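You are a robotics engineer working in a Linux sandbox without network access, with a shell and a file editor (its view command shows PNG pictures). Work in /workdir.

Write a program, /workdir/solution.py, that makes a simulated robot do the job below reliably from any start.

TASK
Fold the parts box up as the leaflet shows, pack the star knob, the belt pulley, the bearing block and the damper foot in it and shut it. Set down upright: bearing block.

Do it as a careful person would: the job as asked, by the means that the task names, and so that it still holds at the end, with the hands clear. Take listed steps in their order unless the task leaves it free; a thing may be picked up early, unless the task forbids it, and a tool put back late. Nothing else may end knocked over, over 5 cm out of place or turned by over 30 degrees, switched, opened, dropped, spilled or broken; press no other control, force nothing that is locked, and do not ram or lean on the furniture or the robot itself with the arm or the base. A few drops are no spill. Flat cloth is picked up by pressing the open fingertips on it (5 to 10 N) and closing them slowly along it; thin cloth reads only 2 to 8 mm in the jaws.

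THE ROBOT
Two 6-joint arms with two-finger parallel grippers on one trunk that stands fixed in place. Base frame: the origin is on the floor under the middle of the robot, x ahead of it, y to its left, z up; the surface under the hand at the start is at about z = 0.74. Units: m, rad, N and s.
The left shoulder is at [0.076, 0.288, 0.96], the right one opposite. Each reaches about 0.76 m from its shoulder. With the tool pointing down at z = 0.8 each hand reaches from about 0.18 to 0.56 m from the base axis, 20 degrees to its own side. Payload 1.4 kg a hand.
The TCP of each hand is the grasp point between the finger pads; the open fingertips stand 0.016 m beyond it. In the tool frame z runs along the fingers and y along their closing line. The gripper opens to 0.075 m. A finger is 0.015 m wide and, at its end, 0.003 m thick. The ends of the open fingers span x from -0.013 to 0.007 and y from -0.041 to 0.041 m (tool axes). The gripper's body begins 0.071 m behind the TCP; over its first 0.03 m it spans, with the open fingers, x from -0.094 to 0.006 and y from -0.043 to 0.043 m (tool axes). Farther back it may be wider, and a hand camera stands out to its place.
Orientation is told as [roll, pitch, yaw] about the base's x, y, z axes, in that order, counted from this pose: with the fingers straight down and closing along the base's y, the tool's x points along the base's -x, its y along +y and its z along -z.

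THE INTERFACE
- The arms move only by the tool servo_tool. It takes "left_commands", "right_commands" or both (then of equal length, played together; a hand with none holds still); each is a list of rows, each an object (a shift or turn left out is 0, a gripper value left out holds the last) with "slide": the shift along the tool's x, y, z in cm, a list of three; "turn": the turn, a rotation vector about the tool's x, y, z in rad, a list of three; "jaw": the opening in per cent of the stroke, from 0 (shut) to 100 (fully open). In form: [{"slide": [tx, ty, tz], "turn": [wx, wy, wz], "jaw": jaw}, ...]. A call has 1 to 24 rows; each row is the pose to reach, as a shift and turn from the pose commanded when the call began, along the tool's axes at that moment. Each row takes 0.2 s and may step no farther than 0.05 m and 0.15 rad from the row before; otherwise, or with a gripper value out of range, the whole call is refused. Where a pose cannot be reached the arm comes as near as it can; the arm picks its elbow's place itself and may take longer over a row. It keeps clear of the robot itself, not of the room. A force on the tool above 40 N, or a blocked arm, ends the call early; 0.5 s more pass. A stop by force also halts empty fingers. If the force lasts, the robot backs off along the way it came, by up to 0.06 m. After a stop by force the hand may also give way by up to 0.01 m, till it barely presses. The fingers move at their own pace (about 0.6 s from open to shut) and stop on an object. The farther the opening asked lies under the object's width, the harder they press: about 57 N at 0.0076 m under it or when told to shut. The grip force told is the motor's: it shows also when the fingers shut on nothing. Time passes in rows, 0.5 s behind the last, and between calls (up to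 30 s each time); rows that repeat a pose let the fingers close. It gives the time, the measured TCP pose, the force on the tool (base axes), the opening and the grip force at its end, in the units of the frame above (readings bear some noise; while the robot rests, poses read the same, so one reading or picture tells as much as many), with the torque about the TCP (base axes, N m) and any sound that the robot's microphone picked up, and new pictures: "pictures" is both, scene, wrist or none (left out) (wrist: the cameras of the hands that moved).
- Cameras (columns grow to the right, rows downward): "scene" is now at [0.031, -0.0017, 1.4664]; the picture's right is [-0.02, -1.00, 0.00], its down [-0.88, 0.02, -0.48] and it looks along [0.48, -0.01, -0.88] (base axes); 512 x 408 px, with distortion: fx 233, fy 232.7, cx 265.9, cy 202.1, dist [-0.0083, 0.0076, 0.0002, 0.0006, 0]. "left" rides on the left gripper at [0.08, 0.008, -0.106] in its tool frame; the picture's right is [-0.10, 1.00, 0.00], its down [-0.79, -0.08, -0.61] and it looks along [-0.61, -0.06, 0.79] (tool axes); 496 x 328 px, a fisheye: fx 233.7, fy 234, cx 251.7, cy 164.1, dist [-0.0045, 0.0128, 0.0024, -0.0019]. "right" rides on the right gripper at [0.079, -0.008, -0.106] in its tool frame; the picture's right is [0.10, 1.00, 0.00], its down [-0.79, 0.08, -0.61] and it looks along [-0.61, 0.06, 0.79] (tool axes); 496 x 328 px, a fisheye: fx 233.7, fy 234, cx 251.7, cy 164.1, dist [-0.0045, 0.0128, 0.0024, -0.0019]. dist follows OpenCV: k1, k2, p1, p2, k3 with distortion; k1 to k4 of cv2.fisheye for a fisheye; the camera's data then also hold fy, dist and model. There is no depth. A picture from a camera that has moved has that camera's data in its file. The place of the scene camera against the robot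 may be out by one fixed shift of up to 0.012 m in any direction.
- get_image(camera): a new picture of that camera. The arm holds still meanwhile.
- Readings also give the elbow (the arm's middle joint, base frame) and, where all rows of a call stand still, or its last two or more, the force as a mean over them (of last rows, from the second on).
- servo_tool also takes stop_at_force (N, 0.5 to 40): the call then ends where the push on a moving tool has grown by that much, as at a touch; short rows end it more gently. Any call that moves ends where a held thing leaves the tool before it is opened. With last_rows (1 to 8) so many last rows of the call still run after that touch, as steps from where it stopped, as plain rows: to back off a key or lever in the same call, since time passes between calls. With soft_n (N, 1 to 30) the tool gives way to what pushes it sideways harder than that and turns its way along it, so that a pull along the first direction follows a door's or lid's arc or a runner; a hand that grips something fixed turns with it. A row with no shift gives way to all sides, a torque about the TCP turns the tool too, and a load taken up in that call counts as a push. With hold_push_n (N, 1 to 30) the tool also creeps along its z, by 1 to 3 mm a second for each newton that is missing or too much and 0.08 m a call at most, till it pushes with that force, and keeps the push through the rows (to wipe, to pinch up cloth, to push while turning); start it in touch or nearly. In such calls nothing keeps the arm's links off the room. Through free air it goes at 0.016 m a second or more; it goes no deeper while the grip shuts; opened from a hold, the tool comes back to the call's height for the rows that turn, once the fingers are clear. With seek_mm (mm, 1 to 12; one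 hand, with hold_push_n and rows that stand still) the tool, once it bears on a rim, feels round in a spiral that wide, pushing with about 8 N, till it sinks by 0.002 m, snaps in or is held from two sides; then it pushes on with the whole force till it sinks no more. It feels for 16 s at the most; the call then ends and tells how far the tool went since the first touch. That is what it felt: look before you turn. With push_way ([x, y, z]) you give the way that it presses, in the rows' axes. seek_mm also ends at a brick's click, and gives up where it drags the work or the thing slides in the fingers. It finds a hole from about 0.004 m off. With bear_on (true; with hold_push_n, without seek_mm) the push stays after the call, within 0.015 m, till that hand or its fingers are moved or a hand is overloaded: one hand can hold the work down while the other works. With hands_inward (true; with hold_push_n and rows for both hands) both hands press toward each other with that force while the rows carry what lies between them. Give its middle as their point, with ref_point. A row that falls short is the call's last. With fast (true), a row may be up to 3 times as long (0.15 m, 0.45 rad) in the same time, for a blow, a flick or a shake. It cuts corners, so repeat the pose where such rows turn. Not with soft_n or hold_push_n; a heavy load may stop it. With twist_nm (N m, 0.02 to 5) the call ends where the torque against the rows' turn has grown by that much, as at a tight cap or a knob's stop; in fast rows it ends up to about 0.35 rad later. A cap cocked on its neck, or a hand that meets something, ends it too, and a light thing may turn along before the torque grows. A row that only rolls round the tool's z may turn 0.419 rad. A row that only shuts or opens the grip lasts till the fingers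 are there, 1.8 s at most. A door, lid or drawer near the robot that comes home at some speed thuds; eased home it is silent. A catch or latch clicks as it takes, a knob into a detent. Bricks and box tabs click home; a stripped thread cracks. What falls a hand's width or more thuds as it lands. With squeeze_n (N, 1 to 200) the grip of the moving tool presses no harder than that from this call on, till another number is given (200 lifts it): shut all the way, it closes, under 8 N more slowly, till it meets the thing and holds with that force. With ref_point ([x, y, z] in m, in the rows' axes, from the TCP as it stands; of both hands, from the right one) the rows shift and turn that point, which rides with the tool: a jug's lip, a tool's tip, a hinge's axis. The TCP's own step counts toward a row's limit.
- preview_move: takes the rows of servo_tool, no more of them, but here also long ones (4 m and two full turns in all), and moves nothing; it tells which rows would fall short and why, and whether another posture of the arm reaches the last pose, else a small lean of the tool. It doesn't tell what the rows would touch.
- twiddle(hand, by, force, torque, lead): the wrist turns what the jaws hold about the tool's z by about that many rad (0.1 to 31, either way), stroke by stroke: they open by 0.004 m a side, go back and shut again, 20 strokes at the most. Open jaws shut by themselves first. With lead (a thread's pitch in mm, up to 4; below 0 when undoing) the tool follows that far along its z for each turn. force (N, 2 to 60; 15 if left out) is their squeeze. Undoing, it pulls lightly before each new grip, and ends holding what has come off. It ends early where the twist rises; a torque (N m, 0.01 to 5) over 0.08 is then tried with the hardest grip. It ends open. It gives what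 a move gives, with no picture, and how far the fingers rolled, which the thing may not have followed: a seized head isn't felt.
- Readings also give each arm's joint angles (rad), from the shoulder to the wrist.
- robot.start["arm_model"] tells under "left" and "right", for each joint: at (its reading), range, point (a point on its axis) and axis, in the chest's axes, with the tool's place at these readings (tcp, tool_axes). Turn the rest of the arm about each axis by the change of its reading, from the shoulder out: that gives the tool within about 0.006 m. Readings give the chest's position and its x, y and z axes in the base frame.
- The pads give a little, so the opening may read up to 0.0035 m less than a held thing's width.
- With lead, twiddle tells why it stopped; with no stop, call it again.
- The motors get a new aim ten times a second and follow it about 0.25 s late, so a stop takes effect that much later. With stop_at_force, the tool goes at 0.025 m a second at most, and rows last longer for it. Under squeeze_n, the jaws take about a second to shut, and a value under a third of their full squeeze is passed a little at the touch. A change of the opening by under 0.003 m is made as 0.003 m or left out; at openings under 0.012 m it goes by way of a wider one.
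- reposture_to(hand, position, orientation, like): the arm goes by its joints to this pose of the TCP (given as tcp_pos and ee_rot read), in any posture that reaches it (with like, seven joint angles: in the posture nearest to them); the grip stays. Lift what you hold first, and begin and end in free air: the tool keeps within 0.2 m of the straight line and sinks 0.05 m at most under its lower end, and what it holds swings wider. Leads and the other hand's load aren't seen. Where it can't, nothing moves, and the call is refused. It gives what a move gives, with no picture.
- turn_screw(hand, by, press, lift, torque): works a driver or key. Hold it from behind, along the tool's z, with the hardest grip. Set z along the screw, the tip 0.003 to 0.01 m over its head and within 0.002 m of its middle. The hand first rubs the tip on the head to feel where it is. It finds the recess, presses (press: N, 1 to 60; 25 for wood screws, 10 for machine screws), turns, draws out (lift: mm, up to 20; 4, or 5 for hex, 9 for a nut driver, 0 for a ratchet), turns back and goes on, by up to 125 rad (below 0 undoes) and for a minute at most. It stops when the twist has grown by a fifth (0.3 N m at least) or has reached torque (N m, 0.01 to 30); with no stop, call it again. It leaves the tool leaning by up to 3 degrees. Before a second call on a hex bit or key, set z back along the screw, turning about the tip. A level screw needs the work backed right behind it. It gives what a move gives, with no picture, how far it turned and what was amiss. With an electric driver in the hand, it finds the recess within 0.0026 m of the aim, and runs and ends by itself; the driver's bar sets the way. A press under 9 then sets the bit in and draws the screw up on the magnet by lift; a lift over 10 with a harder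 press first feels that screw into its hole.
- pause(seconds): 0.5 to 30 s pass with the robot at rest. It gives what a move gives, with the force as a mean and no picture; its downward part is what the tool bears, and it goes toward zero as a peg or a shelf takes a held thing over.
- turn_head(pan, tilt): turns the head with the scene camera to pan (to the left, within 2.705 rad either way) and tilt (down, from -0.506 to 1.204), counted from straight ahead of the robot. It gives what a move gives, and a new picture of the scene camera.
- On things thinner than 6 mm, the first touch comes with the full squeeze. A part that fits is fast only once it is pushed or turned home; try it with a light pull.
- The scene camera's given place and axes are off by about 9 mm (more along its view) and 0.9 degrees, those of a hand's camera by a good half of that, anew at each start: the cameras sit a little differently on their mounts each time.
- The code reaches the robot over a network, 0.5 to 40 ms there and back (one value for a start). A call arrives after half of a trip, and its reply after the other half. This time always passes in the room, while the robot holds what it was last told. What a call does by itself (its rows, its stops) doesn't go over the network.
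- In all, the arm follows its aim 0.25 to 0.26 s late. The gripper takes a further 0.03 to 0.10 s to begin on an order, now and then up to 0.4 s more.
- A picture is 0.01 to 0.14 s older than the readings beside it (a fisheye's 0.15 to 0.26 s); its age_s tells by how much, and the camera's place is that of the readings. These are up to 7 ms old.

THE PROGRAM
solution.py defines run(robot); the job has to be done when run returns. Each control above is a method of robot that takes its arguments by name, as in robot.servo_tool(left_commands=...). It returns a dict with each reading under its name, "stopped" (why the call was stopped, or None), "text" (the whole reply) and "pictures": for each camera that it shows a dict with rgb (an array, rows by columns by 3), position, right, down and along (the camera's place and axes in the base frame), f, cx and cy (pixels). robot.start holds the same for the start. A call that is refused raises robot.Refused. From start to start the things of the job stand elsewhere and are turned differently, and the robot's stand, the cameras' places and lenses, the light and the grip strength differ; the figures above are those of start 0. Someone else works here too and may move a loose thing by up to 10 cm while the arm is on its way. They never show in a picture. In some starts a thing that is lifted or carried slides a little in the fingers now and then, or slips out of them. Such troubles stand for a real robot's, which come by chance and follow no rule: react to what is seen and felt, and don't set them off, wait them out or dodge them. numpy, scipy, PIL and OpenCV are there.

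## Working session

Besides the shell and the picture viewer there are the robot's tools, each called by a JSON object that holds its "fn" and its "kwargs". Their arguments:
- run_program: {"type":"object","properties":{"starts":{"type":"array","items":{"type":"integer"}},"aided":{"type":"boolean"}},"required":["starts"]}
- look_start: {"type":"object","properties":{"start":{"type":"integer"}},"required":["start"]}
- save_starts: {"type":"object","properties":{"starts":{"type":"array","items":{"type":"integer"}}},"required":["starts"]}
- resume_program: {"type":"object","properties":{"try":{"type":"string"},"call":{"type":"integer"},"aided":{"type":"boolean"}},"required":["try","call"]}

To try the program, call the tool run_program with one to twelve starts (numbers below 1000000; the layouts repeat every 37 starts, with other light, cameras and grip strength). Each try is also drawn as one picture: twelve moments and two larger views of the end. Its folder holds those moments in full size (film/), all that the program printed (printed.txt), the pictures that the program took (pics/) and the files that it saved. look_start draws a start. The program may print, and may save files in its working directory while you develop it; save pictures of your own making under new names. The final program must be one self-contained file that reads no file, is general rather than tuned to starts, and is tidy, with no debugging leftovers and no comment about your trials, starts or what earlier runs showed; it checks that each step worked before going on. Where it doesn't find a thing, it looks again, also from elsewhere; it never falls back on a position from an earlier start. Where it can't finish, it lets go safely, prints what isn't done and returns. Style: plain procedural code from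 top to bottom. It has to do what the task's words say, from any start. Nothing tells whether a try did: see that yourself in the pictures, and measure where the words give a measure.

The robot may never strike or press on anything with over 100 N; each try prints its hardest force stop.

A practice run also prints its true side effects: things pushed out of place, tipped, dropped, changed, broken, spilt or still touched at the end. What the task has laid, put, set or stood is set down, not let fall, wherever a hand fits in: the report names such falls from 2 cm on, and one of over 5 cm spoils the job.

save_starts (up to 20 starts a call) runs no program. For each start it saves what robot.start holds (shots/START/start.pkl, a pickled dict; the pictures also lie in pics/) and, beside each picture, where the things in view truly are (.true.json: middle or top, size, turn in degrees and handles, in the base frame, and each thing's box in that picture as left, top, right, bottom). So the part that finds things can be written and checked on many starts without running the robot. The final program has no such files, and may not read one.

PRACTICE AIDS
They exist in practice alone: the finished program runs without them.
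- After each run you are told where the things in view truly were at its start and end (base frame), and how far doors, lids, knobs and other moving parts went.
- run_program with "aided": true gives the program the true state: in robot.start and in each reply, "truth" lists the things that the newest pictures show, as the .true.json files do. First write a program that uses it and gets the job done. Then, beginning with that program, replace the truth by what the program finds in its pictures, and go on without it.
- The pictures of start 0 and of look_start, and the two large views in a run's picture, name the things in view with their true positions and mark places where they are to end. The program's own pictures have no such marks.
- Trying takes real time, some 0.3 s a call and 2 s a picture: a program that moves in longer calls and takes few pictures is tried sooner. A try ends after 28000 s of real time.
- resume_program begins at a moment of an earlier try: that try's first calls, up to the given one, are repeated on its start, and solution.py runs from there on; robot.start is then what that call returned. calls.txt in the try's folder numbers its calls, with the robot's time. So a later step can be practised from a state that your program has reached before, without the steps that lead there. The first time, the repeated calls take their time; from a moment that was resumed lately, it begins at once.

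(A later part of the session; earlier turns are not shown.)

```bash
cd /workdir; ls; wc -l src/*
```

```text
__pycache__
exp
old
pics
runs
shots
solution.py
src
start0
tools
v
   248 src/10_motion.py
   246 src/20_vision.py
    98 src/30_calib.py
   113 src/40_survey.py
   155 src/50_hands.py
   187 src/54_see.py
    44 src/55_look.py
   164 src/57_blank.py
   347 src/60_fold.py
   287 src/70_pack.py
   112 src/80_shut.py
   104 src/85_run.py
    24 src/90_dev.py
  2129 total
```

```bash
cd /workdir; cat src/80_shut.py src/85_run.py
```

```text
# ---------------------------------------------------------------- shutting

def lid_folds(angle, wings=60):
    """The folds with the lid turned by angle from lying flat behind the box (180: shut)."""
    back = min(angle, 90)
    return {**S['folds'], 'back': back, 'lid': angle - back, 'left wing': wings, 'right wing': wings}


def astride(angle, wings, down=3, inward=0, ahead=6, up=0):
    """The right hand with one fingertip on the flap's root and the other on the right wing."""
    folds = lid_folds(angle, wings)
    on_top = spot('lid', folds, 50, 247.1) + [0, -ahead, up]
    return two_tips(spot('right wing', folds, 103.7, 212.8), on_top, vec(-inward, 0, 0), vec(0, 0, -down), 5)


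def straddle(angle, wings, down=0, inward=0, off=0):
    """The left hand with one fingertip on the lid and the other on the left wing."""
    folds = lid_folds(angle, wings)
    on_lid, on_wing = spot('lid', folds, -56, 204.8, -off), spot('left wing', folds, -103.7, 208.8)
    return two_tips(on_lid + [0, 5, 0], on_wing + [0, 5, 0], vec(0, 0, -down), vec(inward, 0, 0), 8)


def on_lid(angle, along, down=0, ahead=0, off=0):
    """The left hand's shut fingertips bearing on the lid."""
    R = rx(8) @ ry(-26) @ rz(90)
    return pose(spot('lid', lid_folds(angle), -36, 114.8 + along, -off), R, corner(R), 0, (0, -ahead, -down))


def stand_lid():
    """The left hand holds the front wall; the right one pushes the lid over the vertical and pins it by the flap's root."""
    low, high = turn(np.radians([21, 44, 0])) @ rz(65), rx(5) @ ry(45) @ rz(90)
    R = ry(-30)

    def front(opening=0, down=0):
        return pose((-42, -68.2, 29), R, corner(R), opening, (0, 0, -down))

    def behind(angle, x, along, opening, push, off=0):
        return against('lid', lid_folds(angle), (x, 114.8 + along), blend(low, high, (angle - 45) / 50), opening, 1, push, off)

    def on_flap(angle, along, down, up=0):
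        return pose(spot('flap', lid_folds(angle), 54, 247.1 + along) + UP * up, high, (0, 30, 16), 60, (0, 0, -down))

    first = against('lid', {'back': fold('back') - 3, 'lid': fold('lid')}, (66, 170), low, 0, 1, 0, 6)
    travel(100, left=backed(front(26), 45), right=shifted(first, (50, 0, 0)))
    settle('left')
    go('left', front(26), step=12)
    jaws(left=0)
    if not 5 < gap('left') < 16:
        raise Trouble('the front wall is not between the fingers')
    move(left=[front(0, 5)], right=[first], step=15)
    settle('right')
    keys = ((55, 66, 60, 0, 2), (70, 64, 72, 0, 2), (85, 60, 92, 20, 2), (100, 56, 108, 50, 2), (112, 54, 120, 60, 1.5))
    S['folds'].update(back=90, lid=26)
    go('right', *[behind(*key) for key in keys], step=12)
    go('right', on_flap(113, 0, 0, 8), on_flap(113, 7, 0, 3), on_flap(116, 6, 3.5), step=12)
    jaws(left=26)
    go('left', backed(front(26), 30), pose((-100, -75, 75), R @ rz(15), jaw=0), pose((-160, -75, 80), R @ rz(55)), step=20)


def wings_in():
    """Press both wings in beyond a right angle and lower the lid until they are between the side walls."""
    def play(*keys):
        move(right=[astride(angle, wings, right, inward, 4, up) for angle, wings, inward, right, up, _, _ in keys],
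             left=[straddle(angle, wings - 8, left, inward * 0.9, off) for angle, wings, inward, _, _, left, off in keys], step=6)

    rest = min(fold('left wing'), fold('right wing'), 64)
    ready = straddle(122, rest - 15, off=8)
    move(right=[astride(118, rest - 15), astride(122, rest - 8)], left=[shifted(ready, (-50, 10, 25)), ready], step=20)
    settle('left')
    play((122, rest, 0, 3, 0, 0, 6), (122, 83, 2, 3, 0, 0, 4), (123, 105, 4.5, 3, 0, 0, 2), (125, 105, 4.5, 3, 0, 1, 0), (127, 105, 4.5, 1.5, 9, 2.5, 0))
    S['folds'].update({'lid': 64, 'left wing': 90, 'right wing': 90})
    play((135, 105, 4.5, 1.5, 9, 2.5, 0), (143, 105, 4.5, 1, 9, 2.5, 0), (151, 102, 4, 1, 9, 2.5, 0))
    play((153, 82, 0, 0, 9, 3, 0), (154, 72, 0, 0, 9, 3, 0), (155, 70, 0, 1, 1, 1, 0))
    go('left', shifted(straddle(155, 60), (0, 0, 28)), on_lid(156, 34, off=22), on_lid(156, 34, off=2), on_lid(156, 34, 3), step=12)
    right = (*aim('right'), None, NO_LOAD)
    go('right', shifted(right, (20, 0, 25)), shifted(right, (40, -50, 30), 0), step=15)
    S['folds']['lid'] = 67


def flap_in():
    """The left hand bears on the lid near its hinge while the right one pushes the flap behind the front wall."""
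    def tuck(angle, flap, push=0, along=27, off=0):
        return against('flap', {**lid_folds(angle), 'flap': flap}, (-15, 247.1 + along), rx(20) @ ry(40) @ rz(180), 0, 0, push, off)

    ready = tuck(157, min(fold('flap'), 62) - 8, off=6)
    go('right', shifted(ready, (0, -12, 20)), ready, step=20)
    settle('right')
    move(right=[tuck(157, 64), tuck(157, 76, 2), tuck(158, 90, 3.5), tuck(159, 114, 5, 28), STAY],
         left=[on_lid(156, 34, 3), on_lid(156, 34, 3, 1), on_lid(156, 34, 4, 2), on_lid(156, 34, 5.5, 3)], step=4)
    move(right=[tuck(163, 112, 5, 25), tuck(169, 104, 5, 16)], left=[on_lid(163, 34, 13, 3), on_lid(170, 34, 17, 3)], step=3)
    S['folds'].update(lid=80, flap=90)
    go('right', tuck(169, 97, 0, 15, 10), shifted(tuck(169, 97, 0, 15, 25), (10, 0, 10)), step=8)
    travel(right=look_pose('right', 'front'))


def press_lid():
    go('left', on_lid(168, 34, off=6), on_lid(165, 100, off=8), on_lid(168, 100, 2), on_lid(173, 100, 5), STAY, step=8)
    blocked = (where('left')[0] - aim('left')[0])[2] > 5
    if not blocked:
        go('left', on_lid(177, 100, 6), on_lid(180, 100, 7), STAY, step=4)
        call('pause', seconds=6)
    go('left', on_lid(170, 100), on_lid(170, 100, off=45), step=10)
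    S['folds']['lid'] = 75 if blocked else 90


def shut_lid(attempt):
    stand_lid()
    wings_in()
    flap_in()
    press_lid()


# ---------------------------------------------------------------- the job

LOCKED = {'front': 89.5, 'rim': 90, 'inner': 90, 'left front ear': 90, 'right front ear': 90}
LID_FOLDS = ['back', 'left wing', 'right wing', 'flap']


def let_go():
    """Open whichever hand holds something, draw both back and up, and start afresh from where they then are."""
    for _ in range(3):
        for hand in SIDE:
            rest_at(hand, read_joints(hand))
        try:
            jaws(**{hand: min(gap(hand) + 18, 75) if S['read'][hand + '_grasp_force'] > 3 and gap(hand) > 1 else gap(hand) for hand in SIDE})
            backs = {hand: backed((*aim(hand), None), 20) for hand in SIDE if aim(hand)[0][2] < TABLE + 200}
            if backs:
                move(**{hand: [p, (p[0] + unit(UP - p[1][:, 2]) * 55, None, None, None)] for hand, p in backs.items()}, step=15)
            break
        except Halted:
            continue
    for hand in SIDE:
        anchor(hand)


def bring_about(what, action, doubtful, done, will_do=None, tries=3):
    """Do a step and look at the folds that it moves; do it again while it has not worked."""
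    for attempt in range(tries):
        if done():
            return
        try:
            action(attempt)
        except Trouble as trouble:
            print('%s: %s' % (what, trouble))
            let_go()
        if S['heard'].count('click') >= 2 and not S['fast']:
            S['folds'].update(LOCKED)
            S['fast'] = set(LOCKED)
        look(*[name for name in doubtful if name not in S['fast']])
    if not (will_do or done)():
        raise Trouble(what + ' did not come about')


def fold_sides():
    S['sights'] = ['creases']
    look()
    for s in (1, -1):
        name = HAND[s] + ' side'
        bring_about(name + "'s crease", lambda attempt: crease_side(s, attempt), [name], lambda: fold(name) > 8, tries=4)
    S['sights'] = ['sides']
    for s in (-1, 1):
        name, ear = HAND[s] + ' side', HAND[s] + ' front ear'
        bring_about(name, lambda attempt: fold_side(s, attempt), [name, ear], lambda: fold(name) > 75, lambda: fold(name) > 70)
        S['folds'][HAND[s] + ' back ear'] = fold(ear)


def fold_front():
    def rolled():
        return fold('front') > 78 and fold('rim') + fold('inner') > 150

    S['sights'] = ['front']
    for s in (1, -1):
        side, name = HAND[s] + ' side', HAND[s] + ' front ear'
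        bring_about(name, lambda attempt: fold_front_ear(s, attempt), [side, name], lambda: fold(name) > 74, lambda: fold(name) > 65)
    bring_about('front crease', crease_front, ['right side', 'left side', 'front'], lambda: fold('front') > 14)
    bring_about('front wall', roll_front, ['rim'], rolled)
    bring_about('tabs', seat_front, ['rim'], lambda: bool(S['fast']), rolled)


def fold_back():
    S['sights'] = ['body']
    for s in (-1, 1):
        name = HAND[s] + ' back ear'
        bring_about(name, lambda attempt: fold_back_ear(s, attempt), [name], lambda: fold(name) > 74, lambda: fold(name) > 65)
    bring_about('lid creases', fold_lid, LID_FOLDS, lambda: fold('back') + fold('lid') > 28 and min(map(fold, LID_FOLDS[1:])) > 40, tries=2)


def shut_box():
    def shut():
        return fold('back') + fold('lid') > 172 and min(map(fold, LID_FOLDS[1:])) > 65

    look()
    straighten(work_place('shut'))
    S['sights'] = ['creases', 'front']
    bring_about('shut lid', shut_lid, LID_FOLDS, shut)


def run(robot):
    steps = [('finding the blank', locate_blank), ('placing the blank', place_blank), ('the side walls', fold_sides), ('the front wall', fold_front),
             ('back wall and lid', fold_back), ('packing', pack), ('shutting', shut_box)]
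    begin(robot)
    try:
        while steps:
            steps[0][1]()
            steps.pop(0)
        print('The box is folded, packed and shut.')
    except Trouble as trouble:
        print('Stopped, as %s. Not done: %s.' % (trouble, ', '.join(name for name, _ in steps)))
    try:
        if steps:
            let_go()
        park(*SIDE)
    except Trouble as trouble:
        print('The hands could not be drawn back: %s' % trouble)
```

```bash
cd /workdir; cat src/10_motion.py src/50_hands.py src/55_look.py
```

```text
import re
from itertools import permutations

import numpy as np
import cv2
from numpy.lib.stride_tricks import sliding_window_view
from scipy.ndimage import gaussian_filter1d, maximum_filter1d
from scipy.optimize import least_squares
from scipy.spatial.transform import Rotation as Rot

SIDE = {'left': 1, 'right': -1}
OTHER = {'left': 'right', 'right': 'left'}
SHOULDER = {'left': np.array([60.0, 300, 960]), 'right': np.array([60.0, -300, 960])}
TABLE = 740.0
DOWN = np.diag([-1.0, 1.0, -1.0])
LIMITS = np.array([[-2.583, 3.019], [-1.535, 2.059], [0.035, 3.054], [-1.535, 1.535], [0.035, 3.106], [-2.059, 2.059]])
STIFFNESS = np.array([270.0, 330, 280, 20, 22, 10])
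FRICTION = np.radians([0.05, 0.2, 0.12, 0.25, 0.29, 0.29])
NO_LOAD = np.zeros(6)
STAY = (None, None, None, None)
S = {}


class Trouble(Exception):
    """A step could not be brought about."""


class Halted(Trouble):
    """The robot ended a move early."""


# ---------------------------------------------------------------- geometry

def vec(*a):
    return np.array(a, float)


def norm(v):
    return np.linalg.norm(v, axis=-1)


def unit(v):
    return np.asarray(v, float) / norm(v)[..., None]


def grid(*axes):
    return np.stack(np.meshgrid(*axes), -1).reshape(-1, len(axes))


def sin(a):
    return np.sin(np.radians(a))


def cos(a):
    return np.cos(np.radians(a))


def wrap(a):
    return (a + 180) % 360 - 180


def rx(a):
    return np.array([[1, 0, 0], [0, cos(a), -sin(a)], [0, sin(a), cos(a)]])


def ry(a):
    return np.array([[cos(a), 0, sin(a)], [0, 1, 0], [-sin(a), 0, cos(a)]])


def rz(a):
    return np.array([[cos(a), -sin(a), 0], [sin(a), cos(a), 0], [0, 0, 1]])


def turn(v):
    return cv2.Rodrigues(np.asarray(v, float))[0]


def turn_of(R):
    return Rot.from_matrix(R).as_rotvec()


# ---------------------------------------------------------------- arms

def pose_for(hand, q):
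    """Tool pose for joint angles (rad)."""
    s, d = SIDE[hand], np.degrees(q)
    base, pitch = rz(-s * d[0]), d[1] + d[2] + d[3]
    wrist = vec(20, 0, 0) + ry(d[1]) @ vec(0, 0, 264) + ry(d[1] + d[2]) @ vec(-60, 0, 245) + ry(pitch) @ vec(0, 0, 74)
    R = base @ ry(pitch) @ rx(s * (90 - d[4])) @ rz(-s * d[5])
    return SHOULDER[hand] + base @ wrist + R @ vec(44, 0, 166.3), R


def joints_for(hand, p, R):
    """Joint angles for a tool pose, and their least distance from a limit (below 0: out of reach)."""
    s = SIDE[hand]
    w = p - R @ vec(44, 0, 166.3) - SHOULDER[hand]
    az = np.arctan2(w[1], w[0])
    L = rz(-np.degrees(az)) @ R
    z = L[:, 2]
    ph = np.arctan2(z[0], z[2]) % (2 * np.pi)
    a, b = np.hypot(w[0], w[1]) - 20 - 74 * np.sin(ph), w[2] - 74 * np.cos(ph)
    l1, l2, d = 264, np.hypot(245, 60), np.hypot(a, b)
    e = np.arccos(np.clip((d * d - l1 * l1 - l2 * l2) / (2 * l1 * l2), -1, 1))
    q2 = np.arctan2(a, b) - np.arctan2(l2 * np.sin(e), l1 + l2 * np.cos(e))
    q3 = e + np.arctan2(60, 245)
    x0 = vec(np.cos(ph), 0, -np.sin(ph))
    q = vec(-s * az, q2, q3, ph - q2 - q3, np.arccos(np.clip(-s * z[1], -1, 1)), s * np.arctan2(L[:, 1] @ x0, L[:, 0] @ x0))
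    return q, min((q - LIMITS[:, 0]).min(), (LIMITS[:, 1] - q).min(), (l1 + l2 - d) / 170)


def true_pose(hand, q, cal):
    """Where the tool really is when the motors read q; cal holds joint offsets and a shift of the arm's foot."""
    p, R = pose_for(hand, q + np.radians(cal[:6]))
    return p + cal[6:9], R


def motor_joints(hand, p, R):
    """What the motors have to read so that the tool really is at p, R, and the least distance from a limit."""
    cal = S['cal'][hand]
    q, room = joints_for(hand, p - cal[6:9], R)
    q = q - np.radians(cal[:6])
    return q, min((q - LIMITS[:, 0]).min(), (LIMITS[:, 1] - q).min(), room + 0.05)


def give(hand, q, load):
    """How far the soft joints yield when the tool exerts a load (force in N, torque about the TCP in N mm)."""
    if not load.any():
        return np.zeros(6)
    p, R = pose_for(hand, q)
    moved = [pose_for(hand, q + step) for step in np.eye(6) * 1e-4]
    return vec(*[np.r_[a - p, (A @ R.T)[[2, 0, 1], [1, 2, 0]]] @ load for a, A in moved]) * 10 / STIFFNESS


def call(name, **args):
    try:
        reply = getattr(S['robot'], name)(**args)
    except S['robot'].Refused as refusal:
        raise Halted('a move was refused: %s' % refusal)
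    if 'left_tcp_pos' in reply:
        S['read'] = reply
    S['reply'] = reply
    S['heard'] += str(reply.get('heard') or '')
    return reply


def read_pose(hand):
    r = S['read']
    return vec(*r[hand + '_tcp_pos']) * 1000, Rot.from_euler('xyz', r[hand + '_ee_rot']).as_matrix() @ DOWN


def read_joints(hand):
    return joints_for(hand, *read_pose(hand))[0]


def where(hand):
    return true_pose(hand, read_joints(hand), S['cal'][hand])


def aim(hand):
    return true_pose(hand, S['aim'][hand], S['cal'][hand])


def gap(hand):
    return S['read'][hand + '_finger_gap'] * 1000


def force(hand):
    return vec(*S['read'][hand + '_wrist_force'])


def rest_at(hand, q):
    S['aim'][hand], S['sent'][hand], S['load'][hand], S['trim'][hand] = q, pose_for(hand, q), np.zeros(6), np.zeros(6)


def begin(robot):
    S.clear()
    S.update(robot=robot, reply=robot.start, read=robot.start, views=[], places=[], folds={}, measured={}, fast=set(), heard='')
    S.update({key: {} for key in ('aim', 'sent', 'load', 'trim', 'lag', 'jaw', 'cal', 'tips')})
    for hand in SIDE:
        rest_at(hand, read_joints(hand))
        S['jaw'][hand], S['cal'][hand], S['tips'][hand], S['lag'][hand] = gap(hand), np.zeros(15), [], np.zeros(6)
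    for hand in SIDE:
        anchor(hand)


def anchor(hand):
    """In free air: command the hand's aim outright, so that later shifts count from a known pose."""
    q = S['aim'][hand]
    p, R = pose_for(hand, q)
    call('reposture_to', hand=hand, position=(p / 1000).tolist(), orientation=Rot.from_matrix(R @ DOWN).as_euler('xyz').tolist())
    rest_at(hand, q)


def command(hand, p, R, opening, load):
    """The pose to send so that the tool, in spite of friction and softness, is at p, R and exerts the load."""
    q = motor_joints(hand, p, R)[0]
    S['lag'][hand] = np.clip(S['lag'][hand] + q - S['aim'][hand], -FRICTION, FRICTION)
    S['aim'][hand], S['jaw'][hand], S['load'][hand] = q, opening, load
    return (*pose_for(hand, q + give(hand, q, load) + S['lag'][hand] + S['trim'][hand]), opening)


def move(left=None, right=None, step=30, **options):
    """Play lists of poses (position, rotation, opening, load; None: unchanged); pose i of both lists is reached together."""
    ways = {h: w for h, w in (('left', left), ('right', right)) if w}
    rows = {h: [] for h in ways}
    last = {h: (*aim(h), S['jaw'][h], S['load'][h]) for h in ways}
    for i in range(max(len(w) for w in ways.values())):
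        goal = {h: [old if new is None else new for new, old in zip(w[min(i, len(w) - 1)], last[h])] for h, w in ways.items()}
        n = 1
        for h in ways:
            (p0, R0, _, f0), (p1, R1, _, f1) = last[h], goal[h]
            far, angle, load = norm(p1 - p0), norm(turn_of(R0.T @ R1)), norm(f1[:3] - f0[:3])
            n = max(n, int(np.ceil(max(far / step, (far + 5 * load) / 42, (angle + 0.015 * load) / 0.125) - 1e-3)))
        for h in ways:
            (p0, R0, j0, f0), (p1, R1, j1, f1) = last[h], goal[h]
            w = turn_of(R0.T @ R1)
            rows[h] += [(p0 + (p1 - p0) * t, R0 @ turn(w * t), j0 + (j1 - j0) * t, f0 + (f1 - f0) * t) for t in np.arange(1, n + 1) / n]
        last = goal
    for first in range(0, len(next(iter(rows.values()))), 24):
        args = dict(options)
        for h in ways:
            p0, R0 = S['sent'][h]
            part = [command(h, *row) for row in rows[h][first:first + 24]]
            args[h + '_commands'] = [{'slide': (R0.T @ (p - p0) / 10).tolist(), 'turn': turn_of(R0.T @ R).tolist(),
                                      'jaw': float(np.clip(j / 0.75, 0, 100))} for p, R, j in part]
            S['sent'][h] = part[-1][:2]
        reply = call('servo_tool', **args)
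        if reply['stopped'] or 'hand out of reach' in reply['text']:
            rest = {h: [(*aim(h), S['jaw'][h], S['load'][h])] for h in SIDE}
            for h in SIDE:
                if reply['stopped'] or h + ' hand out of reach' in reply['text']:
                    rest_at(h, read_joints(h))
            S['adrift'] = True
            let_slip = re.search(r'row (\d+).*left the tool', reply['stopped'] or '')
            if S.get('carrying') or not let_slip:
                raise Halted(reply['stopped'] or 'a pose was out of reach')
            return move(**{**rest, **{h: rows[h][first + int(let_slip[1]) - 1:] or rows[h][-1:] for h in ways}}, step=step, **options)


def go(hand, *way, **options):
    move(**{hand: list(way)}, **options)


def settle(*hands, **options):
    """In free air: take out what the joints still lack of their aim."""
    for hand in hands:
        S['trim'][hand] = np.clip(S['trim'][hand] + S['aim'][hand] - read_joints(hand), -0.015, 0.015)
    move(**{hand: [STAY] for hand in hands}, **options)


# ---------------------------------------------------------------- hands at the box
# A pose is (position, rotation, opening, load). Turns R are told in the box frame, counted from straight down:
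# rz(90) has the camera toward the front, rx(+) tilts the hand toward the front and ry(+) toward the right.

HAND = {1: 'right', -1: 'left'}
MIRROR = np.diag([-1.0, 1.0, 1.0])
FINGER = np.array([(6 - u * (13 + h), v * (2.6 + 0.27 * h), 16 - h)
                   for h in np.arange(0, 72, 1.5) for u in np.linspace(0, 1, 8) for v in (0, 1)])
BODY = np.array([(x, y, z) for x in (-97, 10) for y in (-62, 62) for z in (-50, -95)] + [(102, 0, -100), (102, 0, -132), (0, 45, 10), (0, -45, 10)])


def here():
    return box_frame(S['places'][-1])


def sided(s, R):
    """A turn for the right hand (s = 1), or its mirror image for the left one (s = -1)."""
    return R if s > 0 else MIRROR @ R @ MIRROR @ rz(180)


def lean(toward, by, yaw):
    return rz(toward) @ ry(by) @ rz(yaw - toward)


def blend(R0, R1, share):
    return R0 @ turn(turn_of(R0.T @ R1) * np.clip(share, 0, 1))


def corner(R, y=0):
    """The lower corner of a fingertip."""
    return min(((6, y, 16), (-7, y, 16)), key=lambda at: (R @ DOWN @ at)[2])


def pose(point, R, at=(0, 0, 16), jaw=None, push=(0, 0, 0)):
    """The pose that has the tool's point `at` on a point of the box frame and pushes there."""
    c, B = here()
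    R, F = B @ R @ DOWN, B @ vec(*push)
    return c + B @ vec(*point) - R @ vec(*at), R, jaw, np.r_[F, np.cross(R @ vec(*at), F)]


def shifted(p, by, jaw=None):
    """A pose moved along the box's axes, without its load."""
    return p[0] + here()[1] @ vec(*by), p[1], p[2] if jaw is None else jaw, NO_LOAD


def backed(p, by, jaw=None):
    """A pose drawn back along the fingers, without its load."""
    return p[0] - p[1][:, 2] * by, p[1], p[2] if jaw is None else jaw, NO_LOAD


def pitched(p, angle, up=0):
    """A pose carried along when the box is tipped forward about its front crease."""
    c, B = here()
    pivot, W = c + B @ vec(0, -72, 0), B @ rx(angle) @ B.T
    return pivot + W @ (p[0] - pivot) + UP * up, W @ p[1], p[2], p[3]


def spot(name, folds, x, y, z=0):
    R, t = frames(folds)[name]
    return t + R @ vec(x, y, z)


def finger_points(opening, fingers=(-1, 1)):
    return np.vstack([(FINGER + [0, opening / 2, 0]) * [1, s, 1] for s in fingers])


def against(name, folds, at, R, opening=0, finger=0, push=0, off=0):
    """The pose at which a finger (0: both) just bears on a panel's outer face, with its tip over the point `at` of the blank."""
    Rp, t = frames(folds)[name]
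    tip = vec(0, finger * opening / 2, 16)
    points = (finger_points(opening, [finger] if finger else [-1, 1]) - tip) @ (R @ DOWN).T @ Rp + vec(*at, 0)
    outline = np.array(PANELS[name][3], float)[[0, 1, 10, 11] if name == 'inner' else slice(None)]
    way, d = unit(np.roll(outline, -1, 0) - outline), points[:, None, :2] - outline
    depth = points[(way[:, 0] * d[..., 1] - way[:, 1] * d[..., 0] > 0).all(1), 2].max()
    return pose(t + Rp @ vec(*at, -depth - off), R, tip, opening, Rp[:, 2] * push)


def pinch(name, folds, at, heading, flip, opening=0):
    """The pose that has a panel between the pads, the fingers pointing along it in the direction heading of the blank."""
    Rp, t = frames(folds)[name]
    z, y = vec(cos(heading), sin(heading), 0), UP * flip
    return pose(t + Rp @ vec(*at, 1.5), Rp @ np.stack([np.cross(y, z), y, z], 1) @ DOWN, (0, 0, 0), opening)


def two_tips(a, b, push_a, push_b, pitch):
    """The pose with one fingertip on a and the other on b, each pushing, and the camera toward the front."""
    c, B = here()
    y, opening = unit(b - a), norm(b - a)
    z = unit(np.cross(y, vec(0, cos(pitch), sin(pitch))))
    R = B @ np.stack([np.cross(y, z), y, z], 1)
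    load = sum(np.r_[B @ F, np.cross(R @ vec(0, s * opening / 2, 16), B @ F)] for F, s in ((push_a, -1), (push_b, 1)))
    return c + B @ (a + b) / 2 - R[:, 2] * 16, R, opening, load


def on_map(layer, points):
    return sample(layer, (points[..., 1::-1] - [MAP_Y[0, 0], MAP_X[0, 0]]) / CELL, edge=cv2.BORDER_REPLICATE)


def room(hand, poses):
    """How far the arm stays from its limits (rad) and the hand from the robot's plate, its shoulder and the leaflet's stand (dm)."""
    joints, margins = zip(*[motor_joints(hand, *p[:2]) for p in poses])
    body = np.array([p + BODY @ R.T for p, R in (pose_for(hand, q) for q in joints)])
    plate = norm(body - np.clip(body, [-300, -500, 785], [163, 500, 862])).min() - 8
    shoulder = norm((body - SHOULDER[hand])[..., :2]).min() - 85
    stand = on_map(S['stand'], body - (body[..., 2:] - TABLE) * [0.55, 0, 0]).min() if 'stand' in S else 99
    return min(*margins, plate / 100, shoulder / 100, stand / 100)


def easiest(hand, choices, poses_for):
    """The first choice that leaves the arm ample room at all its poses, or else the one that leaves the most."""
    return max(choices, key=lambda choice: min(room(hand, poses_for(choice)), 0.25))


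def jaws(squeeze=40, **openings):
    """Open or shut the fingers where the hands stand."""
    move(**{hand: [(None, None, opening, None)] + [STAY] * 3 for hand, opening in openings.items()}, squeeze_n=squeeze)


def travel(over=0, **goals):
    """Through free air to the goals: straight, or if need be by way of a height over the table, turning as the joints would."""
    ways = {}
    for hand, (p1, R1, opening, _) in goals.items():
        p0, R0 = aim(hand)
        a, b = [easiest(hand, [vec(*p[:2], max(p[2], TABLE + over)) + unit(SHOULDER[hand] - p) * [k, k, 0] * (p[2] < TABLE + over) for k in (0, 10, 20)],
                        lambda c: [(c, R)]) for p, R in ((p0, R0), (p1, R1))]
        qa, qb = motor_joints(hand, a, R0)[0], motor_joints(hand, b, R1)[0]
        across = []
        for t in (0.2, 0.4, 0.6, 0.8):
            (swung, R), straight = true_pose(hand, qa + (qb - qa) * t, S['cal'][hand]), a + (b - a) * t
            swung[2] = max(swung[2], straight[2])
            across.append(easiest(hand, [(straight + (swung - straight) * k, R, None, NO_LOAD) for k in (0, 0.5, 1)], lambda p: [p]))
        ways[hand] = [(a, R0, None, NO_LOAD), (a, R0, opening, NO_LOAD), *across, (b, R1, opening, NO_LOAD), (p1, R1, opening, NO_LOAD)]
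    move(**ways, step=40)


def parked(hand):
    return vec(215, 470 * SIDE[hand], 960), rz(20 * SIDE[hand]) @ DOWN, None, NO_LOAD


def park(*hands):
    """Draw the hands back beside the robot; by the joints, where the direct way is barred."""
    try:
        travel(130, **{hand: parked(hand) for hand in hands})
    except Halted:
        let_go()
        for hand in hands:
            S['aim'][hand] = motor_joints(hand, *parked(hand)[:2])[0]
            anchor(hand)


def aside(hand):
    """Out of the other hand's way, and not far."""
    return vec(330, S['places'][-1][1] * 0.6 + SIDE[hand] * 320, 930), DOWN, None, NO_LOAD


# ---------------------------------------------------------------- looking

def watching(point, R, distance, opening=75):
    """The pose from which a hand's camera sees a point of the box frame, clear of the fingers."""
    return pose(point, R, vec(80, 0, -106) + vec(-0.38, 0, 0.925) * distance, opening)


SIGHTS = {'creases': ((25, -10, 5), 44, 270), 'sides': ((15, -5, 20), 22, 285), 'front': ((15, -58, 20), 22, 285),
          'body': ((15, 15, 20), 22, 305), 'lid': ((15, 130, 80), 22, 255)}


def look_pose(hand, sight):
    (x, y, z), out, distance = SIGHTS[sight]
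    s, leans = -SIDE[hand], ((0, 0), (-6, 0), (8, 4), (12, 10), (16, 16), (24, 10), (30, 18), (8, -8), (16, -16))
    return easiest(hand, [watching((x * s, y, z), rx(t) @ ry((out + more) * s) @ rz(90), distance) for t, more in leans], lambda p: [p])


def views_from(sight):
    """Pictures of both hands' cameras; a hand that cannot take its place stands aside."""
    poses = {hand: look_pose(hand, sight) for hand in SIDE}
    try:
        travel(**{hand: p if room(hand, [p]) > 0 else aside(hand) for hand, p in poses.items()})
    except Halted:
        let_go()
    if S.pop('adrift', False):
        for hand in SIDE:
            anchor(hand)
    return [mask_fingers(view) for view in snap(*SIDE)]


def look(*doubtful):
    """Measure the box's place and folds; look again, also from elsewhere, where it is not recognised or has moved far."""
    for more in ([], ['body'], ['creases', 'sides']):
        sights = dict.fromkeys(more + (['lid'] if 20 < fold('back') < 70 else []) + S['sights'])
        fit = recognise([view for sight in sights for view in views_from(sight)], doubtful)
        if fit['share'] > 0.27:
            moved = norm(fit['place'][:2] - S['places'][-1][:2])
            S['places'].append(fit['place'])
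            S['folds'], S['measured'] = dict(fit['folds']), dict(fit['folds'])
            if moved < 25 or more:
                return
    raise Trouble('the box was not recognised')
```

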